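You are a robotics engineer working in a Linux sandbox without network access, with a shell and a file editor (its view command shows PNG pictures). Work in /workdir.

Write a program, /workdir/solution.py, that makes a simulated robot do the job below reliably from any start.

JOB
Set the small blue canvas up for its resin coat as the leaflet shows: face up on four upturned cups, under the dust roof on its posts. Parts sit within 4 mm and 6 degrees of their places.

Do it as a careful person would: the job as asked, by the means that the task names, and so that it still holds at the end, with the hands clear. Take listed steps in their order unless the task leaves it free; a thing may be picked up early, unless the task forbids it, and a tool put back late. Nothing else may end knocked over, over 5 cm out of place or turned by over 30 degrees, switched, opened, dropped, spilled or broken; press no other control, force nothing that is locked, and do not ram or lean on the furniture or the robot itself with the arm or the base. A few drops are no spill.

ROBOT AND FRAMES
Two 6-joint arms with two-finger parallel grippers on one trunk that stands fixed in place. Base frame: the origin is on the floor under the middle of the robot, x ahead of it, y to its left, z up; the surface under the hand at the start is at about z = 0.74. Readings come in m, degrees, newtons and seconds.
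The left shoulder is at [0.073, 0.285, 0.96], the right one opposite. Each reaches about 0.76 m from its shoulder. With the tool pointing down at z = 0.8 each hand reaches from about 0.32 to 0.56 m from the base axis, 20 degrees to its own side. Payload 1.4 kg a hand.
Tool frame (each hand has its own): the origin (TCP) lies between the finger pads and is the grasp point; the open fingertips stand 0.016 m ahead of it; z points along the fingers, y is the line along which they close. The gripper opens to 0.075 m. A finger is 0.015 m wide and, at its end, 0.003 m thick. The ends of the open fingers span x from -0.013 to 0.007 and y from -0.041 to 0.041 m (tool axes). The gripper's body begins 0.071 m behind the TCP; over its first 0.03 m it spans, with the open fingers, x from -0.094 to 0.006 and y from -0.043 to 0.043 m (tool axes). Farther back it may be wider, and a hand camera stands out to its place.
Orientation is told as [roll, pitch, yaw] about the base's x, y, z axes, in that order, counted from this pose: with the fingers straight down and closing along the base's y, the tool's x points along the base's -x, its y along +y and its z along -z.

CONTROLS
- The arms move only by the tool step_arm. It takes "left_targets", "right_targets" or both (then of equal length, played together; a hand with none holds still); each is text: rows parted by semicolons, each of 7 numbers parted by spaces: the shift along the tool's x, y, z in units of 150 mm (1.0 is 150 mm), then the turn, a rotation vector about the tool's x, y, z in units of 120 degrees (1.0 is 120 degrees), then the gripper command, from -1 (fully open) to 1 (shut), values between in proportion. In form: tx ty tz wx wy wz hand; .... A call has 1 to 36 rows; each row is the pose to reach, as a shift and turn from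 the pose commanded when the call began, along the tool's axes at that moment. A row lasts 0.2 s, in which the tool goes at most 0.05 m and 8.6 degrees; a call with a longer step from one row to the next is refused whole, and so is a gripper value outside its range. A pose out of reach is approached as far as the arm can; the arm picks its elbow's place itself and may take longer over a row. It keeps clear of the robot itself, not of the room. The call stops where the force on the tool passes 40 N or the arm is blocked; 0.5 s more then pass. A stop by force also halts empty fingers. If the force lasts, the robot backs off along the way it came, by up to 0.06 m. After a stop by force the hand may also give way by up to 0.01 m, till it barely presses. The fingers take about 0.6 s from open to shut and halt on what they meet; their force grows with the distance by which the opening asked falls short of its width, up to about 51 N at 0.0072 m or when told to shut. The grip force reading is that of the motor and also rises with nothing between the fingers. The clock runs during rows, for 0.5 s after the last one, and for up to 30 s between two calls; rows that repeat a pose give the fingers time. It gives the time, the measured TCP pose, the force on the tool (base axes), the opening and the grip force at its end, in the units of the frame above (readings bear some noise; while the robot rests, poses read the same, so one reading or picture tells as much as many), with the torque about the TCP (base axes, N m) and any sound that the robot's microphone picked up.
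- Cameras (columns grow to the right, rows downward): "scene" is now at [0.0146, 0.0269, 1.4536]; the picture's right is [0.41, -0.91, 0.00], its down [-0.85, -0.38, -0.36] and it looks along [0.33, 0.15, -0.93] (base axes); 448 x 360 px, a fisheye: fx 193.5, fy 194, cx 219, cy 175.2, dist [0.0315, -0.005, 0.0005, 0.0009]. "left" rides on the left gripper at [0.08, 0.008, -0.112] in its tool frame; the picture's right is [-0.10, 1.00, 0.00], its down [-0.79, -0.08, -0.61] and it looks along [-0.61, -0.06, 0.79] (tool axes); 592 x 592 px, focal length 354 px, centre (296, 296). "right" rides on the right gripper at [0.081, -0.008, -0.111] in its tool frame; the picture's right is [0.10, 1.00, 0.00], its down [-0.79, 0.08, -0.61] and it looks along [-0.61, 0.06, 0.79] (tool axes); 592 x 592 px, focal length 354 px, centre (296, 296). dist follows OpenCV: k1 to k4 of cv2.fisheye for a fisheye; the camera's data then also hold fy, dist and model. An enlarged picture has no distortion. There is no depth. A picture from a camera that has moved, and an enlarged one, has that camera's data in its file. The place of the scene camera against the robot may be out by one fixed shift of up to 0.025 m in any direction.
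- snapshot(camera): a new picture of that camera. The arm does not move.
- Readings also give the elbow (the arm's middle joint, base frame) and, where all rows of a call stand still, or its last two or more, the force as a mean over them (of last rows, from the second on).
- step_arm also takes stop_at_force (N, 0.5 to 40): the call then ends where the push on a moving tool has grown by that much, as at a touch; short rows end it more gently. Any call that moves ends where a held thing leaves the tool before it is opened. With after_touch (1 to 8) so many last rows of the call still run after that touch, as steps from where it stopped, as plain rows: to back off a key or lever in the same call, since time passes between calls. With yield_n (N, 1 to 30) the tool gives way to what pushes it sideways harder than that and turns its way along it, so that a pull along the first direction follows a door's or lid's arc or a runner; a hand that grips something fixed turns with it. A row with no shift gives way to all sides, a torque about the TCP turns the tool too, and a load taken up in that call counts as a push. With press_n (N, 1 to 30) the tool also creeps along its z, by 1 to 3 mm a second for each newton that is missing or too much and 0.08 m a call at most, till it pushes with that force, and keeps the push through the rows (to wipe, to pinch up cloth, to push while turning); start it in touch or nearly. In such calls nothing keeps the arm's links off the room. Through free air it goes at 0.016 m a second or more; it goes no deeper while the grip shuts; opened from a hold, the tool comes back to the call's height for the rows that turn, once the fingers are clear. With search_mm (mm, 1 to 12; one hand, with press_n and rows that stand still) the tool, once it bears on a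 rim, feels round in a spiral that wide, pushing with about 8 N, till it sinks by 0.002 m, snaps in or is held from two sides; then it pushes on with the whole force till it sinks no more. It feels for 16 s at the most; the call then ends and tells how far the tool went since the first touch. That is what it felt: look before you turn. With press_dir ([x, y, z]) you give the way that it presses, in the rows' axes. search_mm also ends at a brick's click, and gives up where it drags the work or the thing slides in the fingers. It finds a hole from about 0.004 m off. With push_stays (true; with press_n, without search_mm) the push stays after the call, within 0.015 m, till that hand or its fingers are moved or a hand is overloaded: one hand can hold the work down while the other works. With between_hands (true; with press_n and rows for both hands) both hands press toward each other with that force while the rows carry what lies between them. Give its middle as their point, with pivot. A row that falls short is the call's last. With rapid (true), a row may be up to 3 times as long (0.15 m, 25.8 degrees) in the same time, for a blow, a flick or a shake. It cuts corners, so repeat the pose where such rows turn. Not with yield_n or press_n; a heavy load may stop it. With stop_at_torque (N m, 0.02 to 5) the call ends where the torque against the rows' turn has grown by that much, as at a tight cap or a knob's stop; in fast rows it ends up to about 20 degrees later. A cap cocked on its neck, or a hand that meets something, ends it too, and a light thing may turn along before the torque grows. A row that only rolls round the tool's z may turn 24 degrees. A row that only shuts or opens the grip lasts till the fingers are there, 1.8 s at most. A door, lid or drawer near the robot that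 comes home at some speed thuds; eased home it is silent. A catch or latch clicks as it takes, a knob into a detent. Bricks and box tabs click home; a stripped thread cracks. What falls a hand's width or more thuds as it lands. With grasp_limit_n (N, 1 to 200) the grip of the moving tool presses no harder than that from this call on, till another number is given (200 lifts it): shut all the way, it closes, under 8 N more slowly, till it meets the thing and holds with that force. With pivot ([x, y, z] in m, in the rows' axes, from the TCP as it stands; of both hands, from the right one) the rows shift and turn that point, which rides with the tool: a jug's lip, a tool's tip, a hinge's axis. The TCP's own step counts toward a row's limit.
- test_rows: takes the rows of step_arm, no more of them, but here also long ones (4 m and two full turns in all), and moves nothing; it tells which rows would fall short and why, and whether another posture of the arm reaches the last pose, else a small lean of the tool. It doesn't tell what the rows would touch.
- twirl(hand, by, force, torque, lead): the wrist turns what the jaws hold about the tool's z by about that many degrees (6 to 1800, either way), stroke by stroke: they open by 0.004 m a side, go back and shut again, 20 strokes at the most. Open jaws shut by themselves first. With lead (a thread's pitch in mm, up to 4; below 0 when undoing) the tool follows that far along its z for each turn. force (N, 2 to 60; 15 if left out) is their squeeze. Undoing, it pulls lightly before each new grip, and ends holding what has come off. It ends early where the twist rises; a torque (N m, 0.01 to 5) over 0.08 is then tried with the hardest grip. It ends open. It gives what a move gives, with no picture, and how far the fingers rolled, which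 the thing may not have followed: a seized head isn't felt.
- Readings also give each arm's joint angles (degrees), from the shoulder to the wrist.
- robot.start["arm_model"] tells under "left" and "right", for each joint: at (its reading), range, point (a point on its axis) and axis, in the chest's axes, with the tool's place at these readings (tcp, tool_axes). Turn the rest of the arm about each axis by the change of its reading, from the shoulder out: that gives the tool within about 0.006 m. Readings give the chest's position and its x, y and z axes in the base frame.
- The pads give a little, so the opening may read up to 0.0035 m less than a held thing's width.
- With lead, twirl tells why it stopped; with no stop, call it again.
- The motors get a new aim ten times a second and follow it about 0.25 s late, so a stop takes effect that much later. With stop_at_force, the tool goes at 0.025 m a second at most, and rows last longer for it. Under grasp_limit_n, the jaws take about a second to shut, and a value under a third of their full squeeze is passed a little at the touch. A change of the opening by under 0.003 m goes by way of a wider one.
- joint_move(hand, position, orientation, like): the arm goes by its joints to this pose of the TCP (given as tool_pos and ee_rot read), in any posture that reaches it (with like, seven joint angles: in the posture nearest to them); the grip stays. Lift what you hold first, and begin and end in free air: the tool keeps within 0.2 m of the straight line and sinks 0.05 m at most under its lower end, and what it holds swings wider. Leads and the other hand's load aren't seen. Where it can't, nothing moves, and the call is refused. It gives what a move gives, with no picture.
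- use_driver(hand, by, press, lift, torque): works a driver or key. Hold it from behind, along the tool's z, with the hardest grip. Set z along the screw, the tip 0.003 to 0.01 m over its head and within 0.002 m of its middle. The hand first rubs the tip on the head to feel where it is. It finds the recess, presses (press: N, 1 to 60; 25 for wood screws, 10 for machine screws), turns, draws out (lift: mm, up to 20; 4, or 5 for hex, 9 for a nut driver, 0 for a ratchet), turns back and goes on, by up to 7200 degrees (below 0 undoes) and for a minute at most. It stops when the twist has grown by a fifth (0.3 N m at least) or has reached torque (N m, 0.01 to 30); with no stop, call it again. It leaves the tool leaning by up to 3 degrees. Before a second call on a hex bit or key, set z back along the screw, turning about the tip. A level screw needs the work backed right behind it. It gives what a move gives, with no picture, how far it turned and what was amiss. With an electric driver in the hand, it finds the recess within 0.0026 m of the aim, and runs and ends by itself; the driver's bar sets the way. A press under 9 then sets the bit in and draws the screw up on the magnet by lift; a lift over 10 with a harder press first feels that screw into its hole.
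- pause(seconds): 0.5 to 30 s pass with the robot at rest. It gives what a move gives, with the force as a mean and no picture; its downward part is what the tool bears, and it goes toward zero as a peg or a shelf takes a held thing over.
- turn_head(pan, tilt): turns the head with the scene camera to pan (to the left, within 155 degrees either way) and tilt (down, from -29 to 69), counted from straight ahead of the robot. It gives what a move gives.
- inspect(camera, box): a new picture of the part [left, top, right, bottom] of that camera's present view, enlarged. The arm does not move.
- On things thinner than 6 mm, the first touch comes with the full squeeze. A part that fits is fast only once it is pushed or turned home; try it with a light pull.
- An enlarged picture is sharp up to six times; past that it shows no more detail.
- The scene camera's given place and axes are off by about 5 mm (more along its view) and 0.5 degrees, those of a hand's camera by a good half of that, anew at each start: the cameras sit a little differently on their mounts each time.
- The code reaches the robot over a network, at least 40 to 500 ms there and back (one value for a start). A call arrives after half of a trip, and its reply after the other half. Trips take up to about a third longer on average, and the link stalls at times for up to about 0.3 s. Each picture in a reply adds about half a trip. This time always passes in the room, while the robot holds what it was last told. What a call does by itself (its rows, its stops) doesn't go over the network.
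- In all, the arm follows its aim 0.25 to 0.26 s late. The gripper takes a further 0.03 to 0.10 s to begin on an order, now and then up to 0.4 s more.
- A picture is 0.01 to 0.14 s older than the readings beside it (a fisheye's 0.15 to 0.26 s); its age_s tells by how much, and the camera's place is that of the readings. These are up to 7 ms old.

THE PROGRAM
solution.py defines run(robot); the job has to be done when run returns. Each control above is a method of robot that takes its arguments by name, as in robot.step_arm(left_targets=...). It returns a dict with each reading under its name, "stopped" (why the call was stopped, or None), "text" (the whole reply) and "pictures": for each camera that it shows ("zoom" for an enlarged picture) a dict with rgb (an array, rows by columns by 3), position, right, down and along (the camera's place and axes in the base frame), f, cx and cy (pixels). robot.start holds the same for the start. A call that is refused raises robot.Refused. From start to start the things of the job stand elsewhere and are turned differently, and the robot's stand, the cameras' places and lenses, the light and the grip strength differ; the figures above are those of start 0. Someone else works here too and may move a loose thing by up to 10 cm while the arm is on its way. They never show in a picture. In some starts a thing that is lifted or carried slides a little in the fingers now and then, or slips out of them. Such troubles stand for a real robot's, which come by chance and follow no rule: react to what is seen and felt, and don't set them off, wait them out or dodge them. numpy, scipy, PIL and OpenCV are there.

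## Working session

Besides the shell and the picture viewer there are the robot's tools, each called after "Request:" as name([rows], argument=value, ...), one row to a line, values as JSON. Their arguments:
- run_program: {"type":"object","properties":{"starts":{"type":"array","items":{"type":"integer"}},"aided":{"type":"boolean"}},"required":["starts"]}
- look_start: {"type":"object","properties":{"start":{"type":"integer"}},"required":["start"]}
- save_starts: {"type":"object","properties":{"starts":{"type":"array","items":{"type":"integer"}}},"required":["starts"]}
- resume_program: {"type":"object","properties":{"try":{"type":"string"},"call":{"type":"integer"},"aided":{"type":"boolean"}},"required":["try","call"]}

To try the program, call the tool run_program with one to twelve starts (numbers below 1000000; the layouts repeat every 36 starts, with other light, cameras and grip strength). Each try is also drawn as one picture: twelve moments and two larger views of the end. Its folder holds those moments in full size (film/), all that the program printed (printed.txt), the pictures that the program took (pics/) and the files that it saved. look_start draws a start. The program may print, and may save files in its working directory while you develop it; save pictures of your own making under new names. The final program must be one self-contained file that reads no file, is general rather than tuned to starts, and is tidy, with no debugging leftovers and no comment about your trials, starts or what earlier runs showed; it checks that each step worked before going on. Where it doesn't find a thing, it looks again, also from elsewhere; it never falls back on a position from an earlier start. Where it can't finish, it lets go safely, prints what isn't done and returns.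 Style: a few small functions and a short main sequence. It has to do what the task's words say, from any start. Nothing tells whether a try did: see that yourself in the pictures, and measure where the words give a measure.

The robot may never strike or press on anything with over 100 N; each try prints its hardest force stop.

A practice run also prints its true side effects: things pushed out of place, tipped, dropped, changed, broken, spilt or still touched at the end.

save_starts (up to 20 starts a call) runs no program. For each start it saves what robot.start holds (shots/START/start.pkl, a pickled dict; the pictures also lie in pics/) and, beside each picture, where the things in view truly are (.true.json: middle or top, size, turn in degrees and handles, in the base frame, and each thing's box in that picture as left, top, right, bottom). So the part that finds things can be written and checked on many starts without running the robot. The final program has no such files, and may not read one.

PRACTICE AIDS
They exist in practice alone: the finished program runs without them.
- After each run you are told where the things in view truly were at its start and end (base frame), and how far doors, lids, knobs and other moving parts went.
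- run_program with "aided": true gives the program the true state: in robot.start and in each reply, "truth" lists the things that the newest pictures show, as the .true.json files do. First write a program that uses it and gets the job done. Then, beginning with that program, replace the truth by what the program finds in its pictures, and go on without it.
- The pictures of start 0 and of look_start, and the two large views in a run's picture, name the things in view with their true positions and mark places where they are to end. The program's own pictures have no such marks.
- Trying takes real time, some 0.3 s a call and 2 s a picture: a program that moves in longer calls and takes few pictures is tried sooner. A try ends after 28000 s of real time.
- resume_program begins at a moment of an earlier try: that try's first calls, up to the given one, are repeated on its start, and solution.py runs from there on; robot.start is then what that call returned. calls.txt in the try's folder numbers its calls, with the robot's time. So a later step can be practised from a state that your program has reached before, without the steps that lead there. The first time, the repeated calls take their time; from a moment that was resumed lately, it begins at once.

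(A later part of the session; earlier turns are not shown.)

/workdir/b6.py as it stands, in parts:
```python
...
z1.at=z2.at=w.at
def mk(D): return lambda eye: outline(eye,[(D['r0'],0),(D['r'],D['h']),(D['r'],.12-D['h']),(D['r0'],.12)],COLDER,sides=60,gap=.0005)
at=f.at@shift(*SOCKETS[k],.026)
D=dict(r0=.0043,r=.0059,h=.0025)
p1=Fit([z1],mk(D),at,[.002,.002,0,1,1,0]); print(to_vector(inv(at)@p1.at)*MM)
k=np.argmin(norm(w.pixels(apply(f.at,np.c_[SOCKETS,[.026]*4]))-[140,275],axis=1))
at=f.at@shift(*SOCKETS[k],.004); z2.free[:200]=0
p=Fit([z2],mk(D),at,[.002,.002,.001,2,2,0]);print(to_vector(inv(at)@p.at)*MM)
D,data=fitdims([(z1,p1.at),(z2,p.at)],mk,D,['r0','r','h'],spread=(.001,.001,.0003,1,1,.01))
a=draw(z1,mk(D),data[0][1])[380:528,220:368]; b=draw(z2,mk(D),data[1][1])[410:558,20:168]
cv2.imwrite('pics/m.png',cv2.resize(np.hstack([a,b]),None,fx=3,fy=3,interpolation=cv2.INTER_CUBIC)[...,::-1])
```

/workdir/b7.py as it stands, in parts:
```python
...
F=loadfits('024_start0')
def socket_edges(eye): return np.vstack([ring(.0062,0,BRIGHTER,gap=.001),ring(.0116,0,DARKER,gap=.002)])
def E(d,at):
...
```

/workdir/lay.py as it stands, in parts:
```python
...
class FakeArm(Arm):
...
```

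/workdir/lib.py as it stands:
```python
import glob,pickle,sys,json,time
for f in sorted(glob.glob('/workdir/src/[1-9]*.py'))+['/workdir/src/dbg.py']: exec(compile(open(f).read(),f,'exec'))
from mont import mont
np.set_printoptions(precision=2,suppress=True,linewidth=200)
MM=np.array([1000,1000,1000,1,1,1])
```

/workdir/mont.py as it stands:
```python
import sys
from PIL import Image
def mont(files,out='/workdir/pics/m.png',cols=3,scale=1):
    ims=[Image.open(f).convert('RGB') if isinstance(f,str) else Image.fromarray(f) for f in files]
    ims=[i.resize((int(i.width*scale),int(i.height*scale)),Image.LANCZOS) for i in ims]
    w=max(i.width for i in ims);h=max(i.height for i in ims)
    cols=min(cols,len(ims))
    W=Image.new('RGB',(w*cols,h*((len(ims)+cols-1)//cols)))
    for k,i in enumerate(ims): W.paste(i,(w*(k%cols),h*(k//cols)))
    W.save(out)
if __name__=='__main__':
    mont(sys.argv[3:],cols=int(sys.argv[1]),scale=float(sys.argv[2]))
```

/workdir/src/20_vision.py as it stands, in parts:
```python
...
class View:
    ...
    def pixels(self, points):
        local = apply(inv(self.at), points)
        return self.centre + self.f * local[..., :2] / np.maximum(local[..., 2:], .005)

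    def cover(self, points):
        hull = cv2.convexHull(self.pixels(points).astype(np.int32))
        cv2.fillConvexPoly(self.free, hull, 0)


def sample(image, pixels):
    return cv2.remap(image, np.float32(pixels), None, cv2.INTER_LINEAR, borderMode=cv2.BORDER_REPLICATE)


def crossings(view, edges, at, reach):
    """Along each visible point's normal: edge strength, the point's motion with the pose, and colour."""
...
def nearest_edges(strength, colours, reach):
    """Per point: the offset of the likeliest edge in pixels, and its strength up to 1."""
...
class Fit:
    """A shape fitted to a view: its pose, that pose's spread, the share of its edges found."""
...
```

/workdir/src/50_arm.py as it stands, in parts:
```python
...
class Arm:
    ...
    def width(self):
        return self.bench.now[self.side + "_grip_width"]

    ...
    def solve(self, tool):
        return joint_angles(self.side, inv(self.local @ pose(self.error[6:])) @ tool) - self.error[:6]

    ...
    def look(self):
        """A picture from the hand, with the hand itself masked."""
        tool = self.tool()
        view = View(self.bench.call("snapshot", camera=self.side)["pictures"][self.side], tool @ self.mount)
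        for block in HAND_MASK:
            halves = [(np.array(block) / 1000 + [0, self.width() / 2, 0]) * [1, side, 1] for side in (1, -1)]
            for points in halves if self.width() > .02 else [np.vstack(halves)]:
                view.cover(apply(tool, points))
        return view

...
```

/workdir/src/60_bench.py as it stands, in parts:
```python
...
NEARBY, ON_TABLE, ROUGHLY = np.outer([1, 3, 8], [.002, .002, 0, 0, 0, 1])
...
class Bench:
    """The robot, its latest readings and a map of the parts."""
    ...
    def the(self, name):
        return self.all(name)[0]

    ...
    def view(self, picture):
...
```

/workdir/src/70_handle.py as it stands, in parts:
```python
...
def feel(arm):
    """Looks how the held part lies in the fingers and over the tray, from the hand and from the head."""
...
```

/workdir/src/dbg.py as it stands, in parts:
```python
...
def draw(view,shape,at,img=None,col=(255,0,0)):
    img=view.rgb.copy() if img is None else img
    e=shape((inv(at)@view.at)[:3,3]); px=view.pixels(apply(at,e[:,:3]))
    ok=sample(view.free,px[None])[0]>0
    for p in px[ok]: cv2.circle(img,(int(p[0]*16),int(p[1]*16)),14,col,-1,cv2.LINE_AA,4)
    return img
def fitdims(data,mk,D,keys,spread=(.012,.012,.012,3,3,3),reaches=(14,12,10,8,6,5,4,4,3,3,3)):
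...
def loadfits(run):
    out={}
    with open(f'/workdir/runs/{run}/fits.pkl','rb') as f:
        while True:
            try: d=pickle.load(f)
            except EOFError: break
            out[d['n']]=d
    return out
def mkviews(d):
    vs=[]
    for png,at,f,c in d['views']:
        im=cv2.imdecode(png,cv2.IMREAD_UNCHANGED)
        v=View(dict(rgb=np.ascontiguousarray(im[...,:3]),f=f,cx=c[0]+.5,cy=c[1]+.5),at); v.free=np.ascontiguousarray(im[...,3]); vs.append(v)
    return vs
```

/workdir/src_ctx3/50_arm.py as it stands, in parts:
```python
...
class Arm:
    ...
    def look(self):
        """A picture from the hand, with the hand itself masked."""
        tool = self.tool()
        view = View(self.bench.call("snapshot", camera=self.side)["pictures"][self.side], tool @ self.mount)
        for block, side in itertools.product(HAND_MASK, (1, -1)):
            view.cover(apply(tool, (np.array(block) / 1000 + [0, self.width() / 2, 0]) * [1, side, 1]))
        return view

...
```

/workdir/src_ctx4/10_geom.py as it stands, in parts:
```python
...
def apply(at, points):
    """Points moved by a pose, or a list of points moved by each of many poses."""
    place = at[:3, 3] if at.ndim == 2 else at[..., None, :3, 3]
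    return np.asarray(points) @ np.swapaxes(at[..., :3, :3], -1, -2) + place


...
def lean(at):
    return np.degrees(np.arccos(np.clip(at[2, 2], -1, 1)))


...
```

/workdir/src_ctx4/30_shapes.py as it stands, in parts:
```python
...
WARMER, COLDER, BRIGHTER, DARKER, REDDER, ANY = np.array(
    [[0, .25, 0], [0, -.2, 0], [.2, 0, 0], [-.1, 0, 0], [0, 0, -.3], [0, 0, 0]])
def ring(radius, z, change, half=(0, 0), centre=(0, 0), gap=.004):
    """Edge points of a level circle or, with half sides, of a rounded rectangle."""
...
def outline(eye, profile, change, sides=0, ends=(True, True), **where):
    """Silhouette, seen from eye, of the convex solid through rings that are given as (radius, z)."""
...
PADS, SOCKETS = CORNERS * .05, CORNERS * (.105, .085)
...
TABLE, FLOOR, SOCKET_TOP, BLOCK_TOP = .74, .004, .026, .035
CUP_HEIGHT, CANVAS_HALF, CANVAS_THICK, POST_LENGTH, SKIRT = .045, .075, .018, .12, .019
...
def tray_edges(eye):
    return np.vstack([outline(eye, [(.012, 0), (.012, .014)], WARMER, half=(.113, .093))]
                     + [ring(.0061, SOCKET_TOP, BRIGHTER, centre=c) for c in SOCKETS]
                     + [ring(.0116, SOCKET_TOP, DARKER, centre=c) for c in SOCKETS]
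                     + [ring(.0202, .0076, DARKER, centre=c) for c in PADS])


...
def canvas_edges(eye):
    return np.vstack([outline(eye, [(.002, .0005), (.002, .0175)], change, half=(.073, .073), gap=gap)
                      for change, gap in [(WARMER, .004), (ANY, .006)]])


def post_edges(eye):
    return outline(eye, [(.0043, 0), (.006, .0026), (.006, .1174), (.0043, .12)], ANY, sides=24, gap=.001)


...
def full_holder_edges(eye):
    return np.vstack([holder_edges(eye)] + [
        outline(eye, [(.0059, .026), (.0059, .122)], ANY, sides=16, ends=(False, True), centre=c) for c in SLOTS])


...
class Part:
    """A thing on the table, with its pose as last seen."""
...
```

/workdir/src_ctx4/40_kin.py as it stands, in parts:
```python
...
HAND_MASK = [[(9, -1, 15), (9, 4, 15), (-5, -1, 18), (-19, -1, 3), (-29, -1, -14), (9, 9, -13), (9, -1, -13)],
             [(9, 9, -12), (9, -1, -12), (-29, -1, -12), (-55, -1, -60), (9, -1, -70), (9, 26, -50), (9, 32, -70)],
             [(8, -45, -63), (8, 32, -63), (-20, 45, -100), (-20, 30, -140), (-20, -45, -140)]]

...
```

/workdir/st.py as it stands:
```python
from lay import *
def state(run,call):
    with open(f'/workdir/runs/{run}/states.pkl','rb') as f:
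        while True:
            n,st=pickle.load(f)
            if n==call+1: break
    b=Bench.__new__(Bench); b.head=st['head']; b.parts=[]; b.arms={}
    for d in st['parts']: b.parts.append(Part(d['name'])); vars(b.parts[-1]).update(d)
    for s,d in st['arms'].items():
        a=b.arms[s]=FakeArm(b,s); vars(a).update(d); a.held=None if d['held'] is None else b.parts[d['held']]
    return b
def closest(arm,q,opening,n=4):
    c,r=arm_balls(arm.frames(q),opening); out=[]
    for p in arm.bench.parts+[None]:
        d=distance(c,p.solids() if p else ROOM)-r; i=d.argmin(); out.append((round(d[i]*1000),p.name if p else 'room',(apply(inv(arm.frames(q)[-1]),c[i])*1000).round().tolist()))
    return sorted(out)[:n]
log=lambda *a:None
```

```bash
cd /workdir && cat > c1.py <<'E'
from lib import *
tr=[];hd=[];low=[]
for run in ['028_start16','028_start21','028_start0','028_start4']:
    for n,d in loadfits(run).items():
        head=d['views'][0][2]>500
        if d['name']=='tray' and d['by'][1]=='calibrate': (hd if head else tr).append((mkviews(d)[0],d['at']))
        if d['name']=='tray' and d['by'][1]=='feel' and not head and n%3==0: low.append((mkviews(d)[0],d['at']))
print(len(hd),len(tr),len(low))
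mk=lambda D:lambda eye:np.vstack([outline(eye, [(D['r0'], D['z0']), (.012, D['h'])], WARMER, half=(D['hx'], D['hy']))]
                     + [ring(D['ri'], .026, BRIGHTER, centre=c) for c in SOCKETS]
                     + [ring(D['ro'], .026, DARKER, centre=c) for c in SOCKETS]
                     + [ring(D['rp'], D['zp'], DARKER, centre=c) for c in PADS])
D=dict(r0=.0119,z0=0.002,h=.014,hx=.113,hy=.093,ri=.0061,ro=.0116,rp=.0202,zp=.0076)
fitdims(tr,mk,D,list(D),reaches=(5,4,4,3,3,3))
fitdims(hd,mk,D,list(D),reaches=(5,4,4,3,3,3))
fitdims(low,mk,D,list(D),reaches=(5,4,4,3,3,3))
fitdims(low+hd+tr,mk,D,list(D),reaches=(5,4,4,3,3,3))
d=loadfits('028_start16'); ims=[]
for n in (192,159):
    v=mkviews(d[n])[0]; im=draw(v,tray_edges,d[n]['at']); ims.append(cv2.resize(im[:250,220:470] if n==192 else im[170:320,150:300],(750,750),interpolation=cv2.INTER_CUBIC))
cv2.imwrite('pics/m.png',np.hstack(ims)[...,::-1])
E
python3 c1.py
```

```text
7 28 36
{'r0': (11.92, 0.05), 'z0': (4.1, 0.14), 'h': (13.89, 0.07), 'hx': (112.85, 0.04), 'hy': (92.72, 0.04), 'ri': (6.13, 0.02), 'ro': (11.47, 0.02), 'rp': (20.19, 0.02), 'zp': (7.82, 0.05)} 0.8951587551084564
{'r0': (11.17, 0.22), 'z0': (3.85, 0.63), 'h': (13.45, 0.28), 'hx': (112.72, 0.07), 'hy': (92.68, 0.18), 'ri': (6.25, 0.03), 'ro': (11.4, 0.04), 'rp': (19.75, 0.05), 'zp': (6.73, 0.14)} 0.957742639040349
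{'r0': (11.83, 0.07), 'z0': (3.81, 0.14), 'h': (13.69, 0.07), 'hx': (112.93, 0.04), 'hy': (92.79, 0.05), 'ri': (6.19, 0.02), 'ro': (11.49, 0.02), 'rp': (20.43, 0.02), 'zp': (8.32, 0.05)} 0.6641074856046065
{'r0': (11.82, 0.04), 'z0': (4.12, 0.09), 'h': (13.78, 0.05), 'hx': (112.88, 0.03), 'hy': (92.74, 0.03), 'ri': (6.17, 0.01), 'ro': (11.47, 0.01), 'rp': (20.33, 0.01), 'zp': (8.13, 0.04)} 0.8150206978119456
```

View /workdir/pics/m.png

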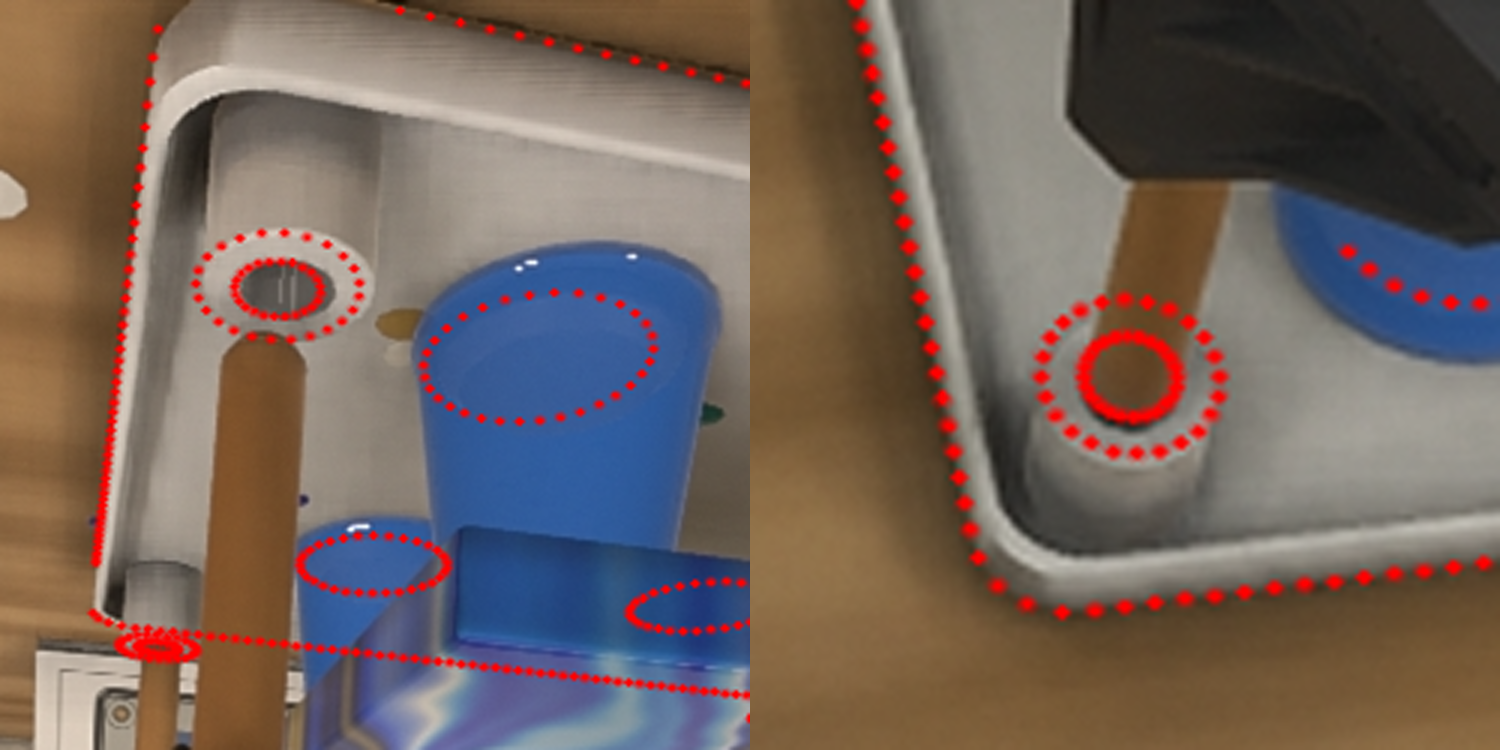

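```bash
cd /workdir && python3 - <<'E'
s=open('src/30_shapes.py').read()
s=s.replace('''[(.012, 0), (.012, .014)], WARMER, half=(.113, .093))]''','''[(.0117, FLOOR), (.0117, .014)], WARMER, half=(.113, .093))]''').replace('ring(.0061,','ring(.0062,').replace('ring(.0116,','ring(.0115,').replace('ring(.0202, .0076,','ring(.0202, .008,')
open('src/30_shapes.py','w').write(s)
E
cat > c2.py <<'E'
from lib import *
ims=[]
for run in sorted(glob.glob('runs/0[12][0-9]_start*')):
    if run<'runs/018' or not glob.glob(run+'/fits.pkl'): continue
    F=loadfits(run[5:]); last=-99
    for n,d in F.items():
        if d['name']=='post' and d['by'][0]=='feel' and d['views'][0][2]<500:
            if n-last>6: k=0
            k+=1; last=n
            if k==2:
                v=mkviews(d)[0]; im=np.uint8((v.rgb/255.)**.5*255)
                top=v.pixels(apply(d['at'],[[0,0,.12]]))[0]; cv2.circle(im,tuple(int(x) for x in top),1,(255,0,0),-1)
                ims.append(cv2.resize(im[320:440,255:335],None,fx=3,fy=3,interpolation=cv2.INTER_CUBIC))
print(len(ims)); ims=ims[-14:]; ims+=[ims[0]*0]*(14-len(ims))
cv2.imwrite('pics/m.png',np.vstack([np.hstack(ims[:7]),np.hstack(ims[7:])])[...,::-1])
E
python3 c2.py
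```

```text
22
```

View /workdir/pics/m.png

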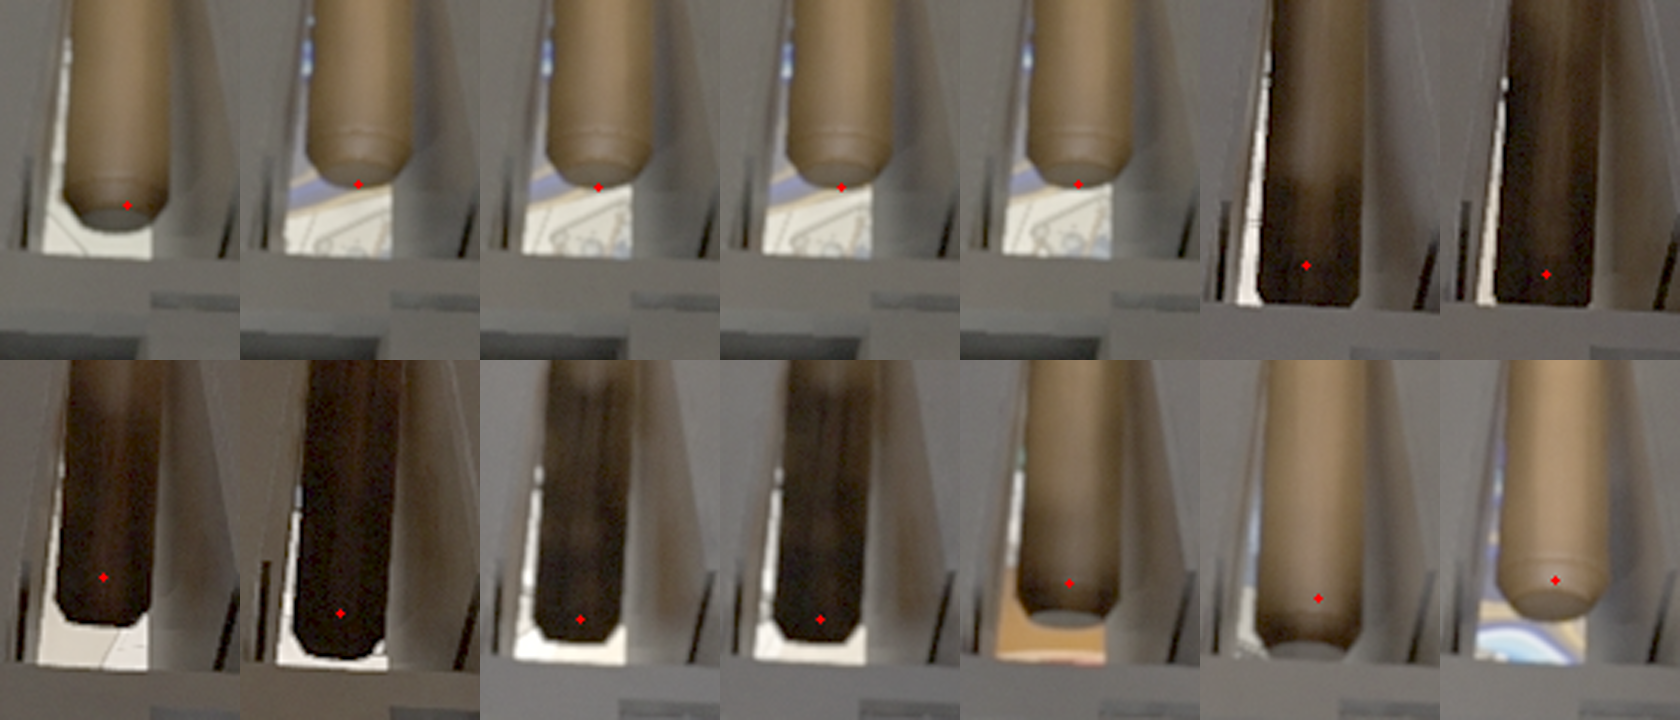

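```bash
cd /workdir && python3 - <<'E'
s=open('src/50_arm.py').read()
s=s.replace('''        for block in HAND_MASK:
            halves = [(np.array(block) / 1000 + [0, self.width() / 2, 0]) * [1, side, 1] for side in (1, -1)]
            for points in halves if self.width() > .02 else [np.vstack(halves)]:
                view.cover(apply(tool, points))
''','''        for block, side in itertools.product(HAND_MASK, (1, -1)):
            view.cover(apply(tool, (np.array(block) / 1000 + [0, self.width() / 2, 0]) * [1, side, 1]))
''')
open('src/50_arm.py','w').write(s)
E
cat > c3.py <<'E'
from st import *
def cases():
  for run in ['028_start16','028_start21']:
    F=loadfits(run); mount=state(run,200).arms['right'].mount; tray=None
    for n,d in F.items():
        tray=next((t for t in d['truth'] if t['name']=='drip tray'),tray)
        if d['name']=='post' and d['by'][0]=='feel' and d['views'][0][2]<500: yield run,n,F,mount,tray
def hv(d,mount):
    v=mkviews(d)[0]; v.free[3:-3,3:-3]=1; tool=v.at@inv(mount)
    for block, side in itertools.product(HAND_MASK, (1, -1)): v.cover(apply(tool, (np.array(block) / 1000 + [0, .0105 / 2, 0]) * [1, side, 1]))
    return v
if __name__=='__main__':
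    data=[(hv(F[n],m),F[n]['guess']) for run,n,F,m,_ in cases() if not(run.endswith('21') and 111<n<165) and not (run.endswith('16') and n<150)]
    data=[(v,Fit(v,post_edges,g,[.004,.004,.004,3,3,0]).at) for v,g in data]
    mk=lambda D:lambda eye:outline(eye, [(D['r0'], 0), (D['r'], D['c']), (D['r'], .12-D['c']), (D['r0'], .12)], ANY, sides=24, gap=.001)
    D,data=fitdims(data,mk,dict(r0=.0043,r=.006,c=.0026),['r0','r','c'],reaches=(5,4,4,3,3,3))
    ims=[cv2.resize(draw(v,mk(D),at)[80:440,255:345],None,fx=2.4,fy=2.4,interpolation=cv2.INTER_CUBIC) for v,at in data[::3]]
    cv2.imwrite('pics/m.png',np.hstack(ims)[...,::-1])
E
python3 c3.py
```

```text
{'r0': (4.07, 0.34), 'r': (5.96, 0.03), 'c': (2.49, 0.33)} 0.9215509467989179
```

View /workdir/pics/m.png

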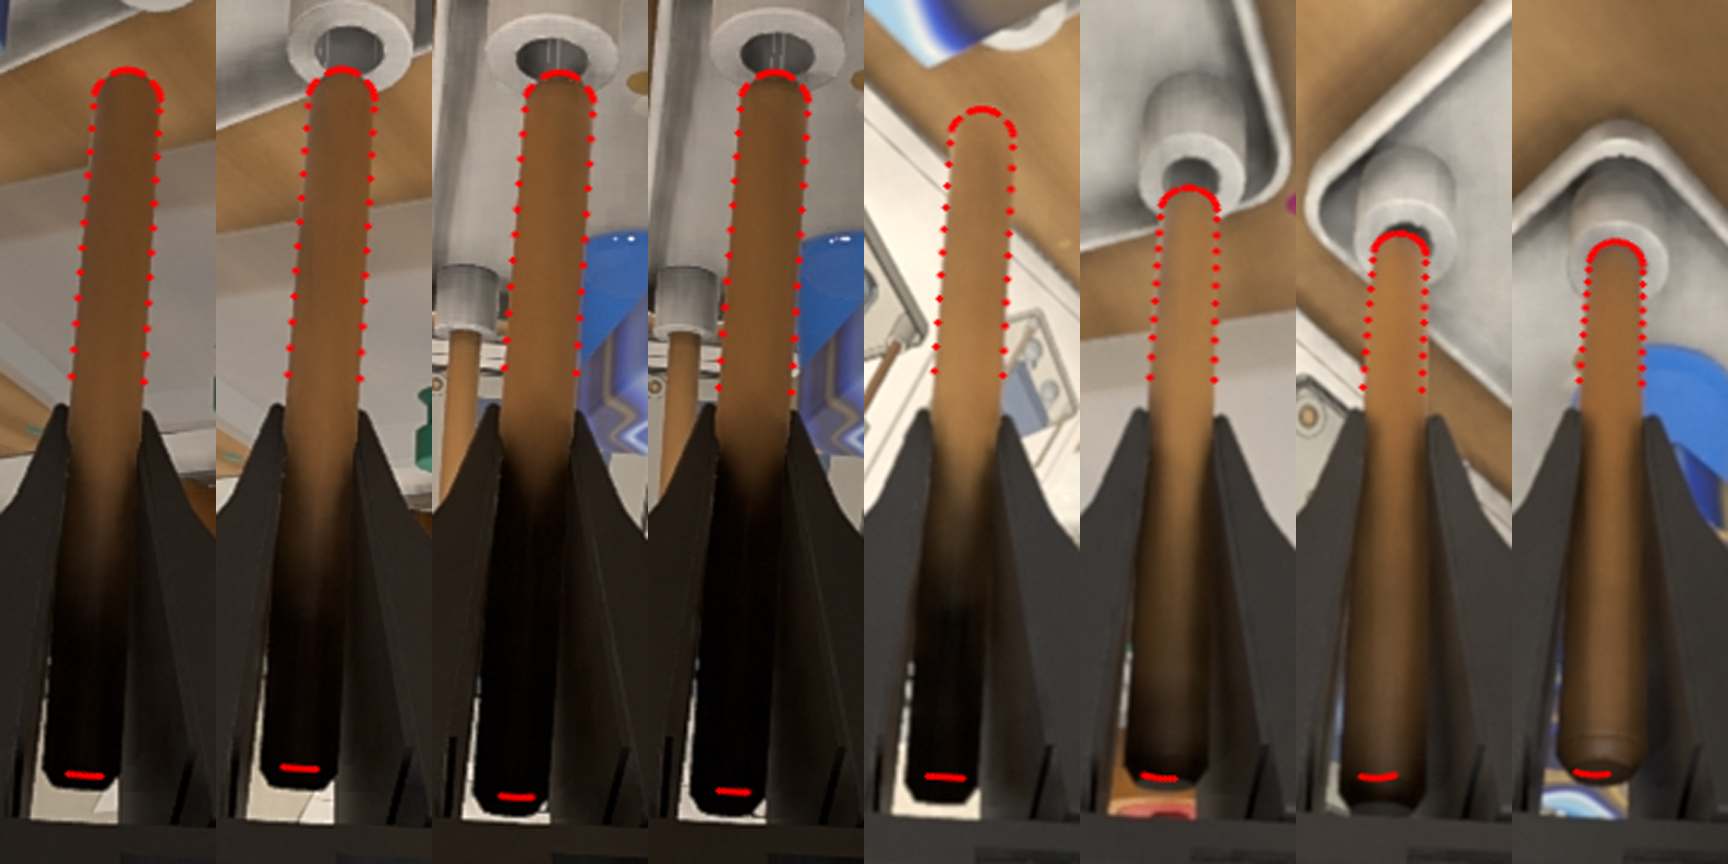

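```bash
cd /workdir && python3 - <<'E'
s=open('c3.py').read()
s=s[:s.index("    data=[(v,Fit")]+'''    def mk(D):
        def shape(eye):
            e=outline(eye, [(D['r0'], 0), (D['r'], D['c']), (D['r'], .12-D['c']), (D['r0'], .12)], ANY, sides=24, gap=.001)
            e[e[:,2]>.117,9:]=[.6,0,0]
            return e
        return shape
    D=dict(r0=.0038,r=.0058,c=.0025)
    data=[(v,Fit(v,mk(D),g,[.004,.004,.004,3,3,0]).at) for v,g in data]
    D,data=fitdims(data,mk,D,['r0','r','c'],reaches=(8,5,4,4,3,3,3))
    ims=[cv2.resize(draw(v,mk(D),at)[80:440,255:345],None,fx=1.6,fy=1.6,interpolation=cv2.INTER_CUBIC) for v,at in data[::3]]
    cv2.imwrite('pics/m.png',np.hstack(ims)[...,::-1])
'''
open('c3.py','w').write(s)
E
python3 c3.py
```

```text
{'r0': (3.71, 0.31), 'r': (5.67, 0.04), 'c': (2.54, 0.32)} 0.9644268774703557
```

View /workdir/pics/m.png

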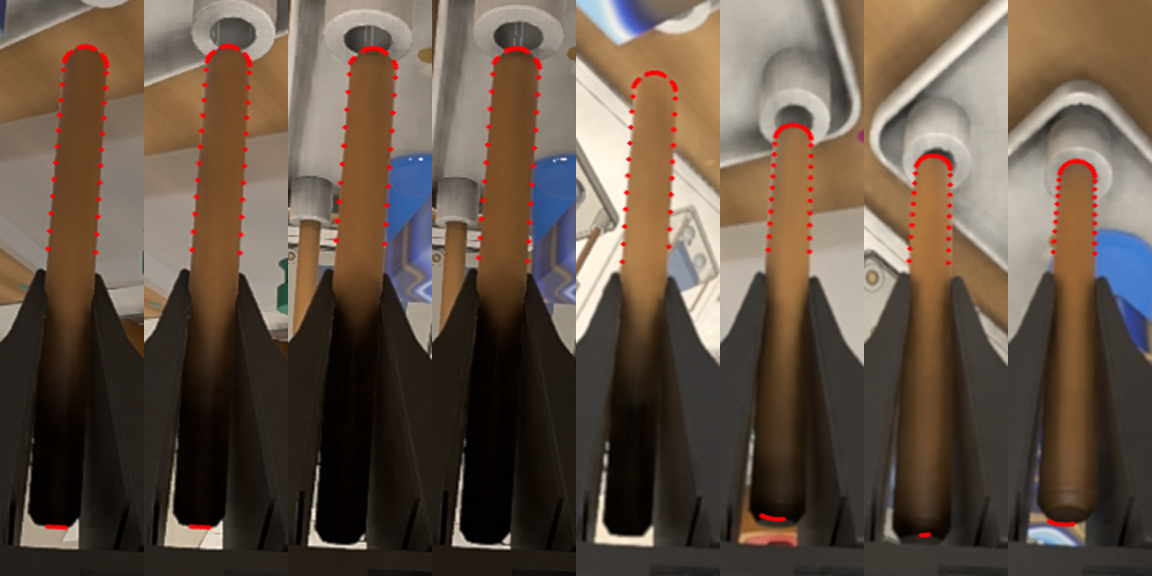

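```bash
cd /workdir && python3 - <<'E'
s=open('src/30_shapes.py').read()
s=s.replace('''    return outline(eye, [(.0043, 0), (.006, .0026), (.006, .1174), (.0043, .12)], ANY, sides=24, gap=.001)
''','''    profile = [(.0037, 0), (.0057, .0025), (.0057, .1175), (.0037, POST_LENGTH)]
    return np.vstack([outline(eye, profile, change, sides=16, gap=.0012) for change in (COLDER, ANY)])
''').replace("[(.0059, .026), (.0059, .122)]","[(.0057, .026), (.0057, .122)]")
open('src/30_shapes.py','w').write(s)
s=open('src/40_kin.py').read()
s=s.replace("[(8, -45, -63), (8, 32, -63),","[(8, -45, -64.5), (8, 32, -64.5),")
open('src/40_kin.py','w').write(s)
E
cat > c4.py <<'E'
from c3 import *
R=[]
for run,n,F,mount,tt in cases():
    d=F[n]; b=Bench.__new__(Bench); b.parts=[Part(nm,at) for nm,at,me in d['parts']]
    part=next(p for p,x in zip(b.parts,d['parts']) if x[2]); a=FakeArm(b,'right'); a.mount=mount; a.held=part
    v=hv(F[n-1],mount); a.aim=a.solve(v.at@inv(mount)); a.taken=inv(mkviews(d)[0].at@inv(mount))@d['guess']
    a.look=lambda:v; b.look=lambda p:mkviews(F[n+1])[0]
    t=min((x for x in d['truth'] if x['name']=='roof post'),key=lambda x:norm(np.array(x['centre'][:2])+b.the('tray').at[:2,3]-tt['centre'][:2]-d['at'][:2,3]))
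    E=lambda at:1000*(apply(at,[0,0,.06])-apply(b.the('tray').at,[0,0,.013])-t['centre']+tt['centre'])
    fs=[]; f0=Fit.__init__
    def f1(s,*x): f0(s,*x); fs.append(s)
    Fit.__init__=f1; feel(a); Fit.__init__=f0
    print(run[-2:],n,'sh',*[f'{f.share:.2f}' for f in fs],'hand',E(fs[1].at).round(1),'both',E(part.at).round(1),f"lean {lean(fs[1].at):.1f} {lean(part.at):.1f} {t['tilt']}")
    R.append([norm(E(fs[1].at)[:2]),norm(E(part.at)[:2])])
print(np.median(R,0))
E
python3 c4.py | sed 's/  */ /g' | awk 'NR%2==0 || NR>44'
```

```text
Traceback (most recent call last):
  File "/workdir/c4.py", line 12, in <module>
    Fit.__init__=f1; feel(a); Fit.__init__=f0
                     ~~~~^^^
  File "/workdir/src/70_handle.py", line 130, in feel
    view = bench.look(np.vstack([part.corners(guess), apply(bench.goal(part), np.c_[CORNERS * .03, [0] * 4])]))
                                                            ~~~~~~~~~~^^^^^^
  File "/workdir/src/60_bench.py", line 159, in goal
    return self.the("tray").at @ part.place
           ~~~~~~~~~~~~~~~~~~~~^~~~~~~~~~~~
ValueError: matmul: Input operand 1 does not have enough dimensions (has 0, gufunc core with signature (n?,k),(k,m?)->(n?,m?) requires 1)
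```

```bash
cd /workdir && sed -i 's/a.held=part$/a.held=part; part.place=pose()/' c4.py; python3 c4.py | sed 's/  */ /g' | awk 'NR%2==0 || NR>44'
```

```text
16 108 sh 0.91 0.92 0.99 0.81 hand [ 3.3 1.5 -1.8] both [ 2.2 0.9 -1.4] lean 2.8 1.7 1
16 116 sh 0.89 0.93 0.99 0.85 hand [ 3.9 1.2 -1.4] both [2. 0.5 0. ] lean 2.8 1.9 1
16 124 sh 0.87 0.91 0.92 0.64 hand [ 7.1 2.7 -8.3] both [ 1.6 0.8 -3.5] lean 1.1 0.6 1
16 137 sh 0.93 0.88 0.99 0.67 hand [ 4. 0.5 -1.8] both [ 2.6 0.1 -0.5] lean 1.7 1.7 0
16 145 sh 0.92 0.97 0.91 0.83 hand [ 5.1 -0.1 -1.6] both [ 3.2 -0. -0.4] lean 1.2 0.6 1
16 158 sh 0.96 0.93 0.94 0.88 hand [0.2 1.2 1.2] both [-0.4 0.1 -0.1] lean 2.5 0.4 1
16 166 sh 0.95 0.86 0.95 1.00 hand [ 1. 3.3 -1. ] both [-0.9 0.7 -0.5] lean 1.6 1.1 1
16 181 sh 0.91 0.94 0.95 0.75 hand [ 3.2 -1.2 0.8] both [ 1.6 -1.5 -0.5] lean 5.2 1.7 2
16 189 sh 0.90 0.94 0.90 0.69 hand [ 3.2 -0.4 1.1] both [ 2.4 -0.6 0.8] lean 0.6 1.2 4
16 197 sh 0.89 0.96 0.89 0.77 hand [ 3.4 -0.4 0.6] both [ 3.2 -0.4 0.2] lean 0.6 0.6 4
16 205 sh 0.85 0.97 0.91 0.79 hand [ 2.7 -1.3 1.5] both [ 1.4 -1.5 0.5] lean 0.8 2.6 4
21 112 sh 0.00 1.00 0.89 0.73 hand [0.2 4.8 0.2] both [ 0.1 2.4 -0.8] lean 0.9 0.7 0
21 120 sh 0.00 0.95 0.95 0.71 hand [ 1.7 3.8 -0.3] both [ 0.3 2.4 -1.6] lean 0.5 0.5 0
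21 128 sh 0.00 0.95 0.96 0.85 hand [0.6 3.1 0.2] both [ 0.1 1.1 -0.2] lean 0.7 1.2 0
21 145 sh 0.89 0.93 0.96 0.66 hand [ 0.9 2.7 -1.4] both [ 2. 3.7 -2.4] lean 2.9 3.0 2
21 153 sh 0.00 0.90 0.86 0.82 hand [3.8 4.2 0. ] both [ 1. 1.3 -1.9] lean 0.8 0.2 0
21 161 sh 0.00 0.96 0.91 0.94 hand [ 1.9 3.7 -0.4] both [-0.3 0.9 -2.1] lean 0.4 0.6 0
21 174 sh 0.93 0.92 0.89 0.97 hand [ 1.3 3.1 -1.5] both [ 1.1 1.4 -0.3] lean 1.1 0.7 1
21 192 sh 0.98 0.73 0.97 0.70 hand [ 3. 3.5 -6.3] both [-0.2 -0.5 -2.5] lean 1.0 2.5 1
21 200 sh 0.93 0.91 0.95 0.80 hand [ 2.4 2.4 -2.7] both [ 1.3 1. -1.3] lean 2.6 1.8 1
21 215 sh 0.95 1.00 0.98 0.91 hand [ 1.7 2.8 -1. ] both [ 0. 1.4 -0.1] lean 2.9 2.0 2
21 223 sh 0.92 0.97 0.96 0.83 hand [ 1.6 2.4 -1.6] both [ 0.4 1.1 -0.5] lean 0.8 0.5 2
21 227 sh 0.91 0.97 0.94 0.95 hand [ 1.1 3.2 -0.7] both [-0. 2.1 0.1] lean 0.9 0.5 2
[3.46 1.81]
```

```bash
cd /workdir && cat > c5.py <<'E'
from lib import *
ims=[]
for run in ['028_start0','028_start4','028_start16','028_start21']:
    F=loadfits(run)
    ds=[d for d in F.values() if d['name']=='canvas' and d['by'][1]=='find' and d['at'][2,3]>.785]
    d=ds[0]; v=mkviews(d)[0]; f=Fit(v,canvas_edges,d['at'],NEARBY); e=canvas_edges((inv(f.at)@v.at)[:3,3])
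    st,r,c=crossings(v,e,f.at,3); off,w=nearest_edges(st,c,3); px=v.pixels(apply(f.at,e[:,:3])); im=v.rgb.copy()
    ok=(w>0)&(abs(off)<1.5); warm=e[:,10]>0
    g=np.array([(x,y,.018) for x in np.linspace(-.065,.065,14) for y in np.linspace(-.065,.065,14)])
    t=sample(v.tone,v.pixels(apply(f.at,g))[None])[0]
    print(run,f.share,ok[warm].mean(),ok[~warm].mean(),np.percentile(t[:,1],[10,25,50,75,90]))
    for p,o,k in zip(px,ok,warm):
        if not o: cv2.circle(im,(int(p[0]*16),int(p[1]*16)),16,(255,0,0) if k else (0,255,0),-1,cv2.LINE_AA,4)
    ims.append(im)
cv2.imwrite('pics/m.png',np.hstack(ims)[...,::-1])
E
python3 c5.py
```

```text
028_start0 0.6916666666666667 0.5833333333333334 0.8541666666666666 [-0.87 -0.72 -0.36 -0.05  0.38]
028_start4 0.7291666666666666 0.5902777777777778 0.9479166666666666 [-0.95 -0.8  -0.43 -0.14  0.31]
028_start16 0.7583333333333333 0.6111111111111112 0.9791666666666666 [-0.96 -0.82 -0.47 -0.15  0.28]
028_start21 0.7458333333333333 0.6388888888888888 0.8854166666666666 [-0.93 -0.78 -0.39 -0.12  0.31]
```

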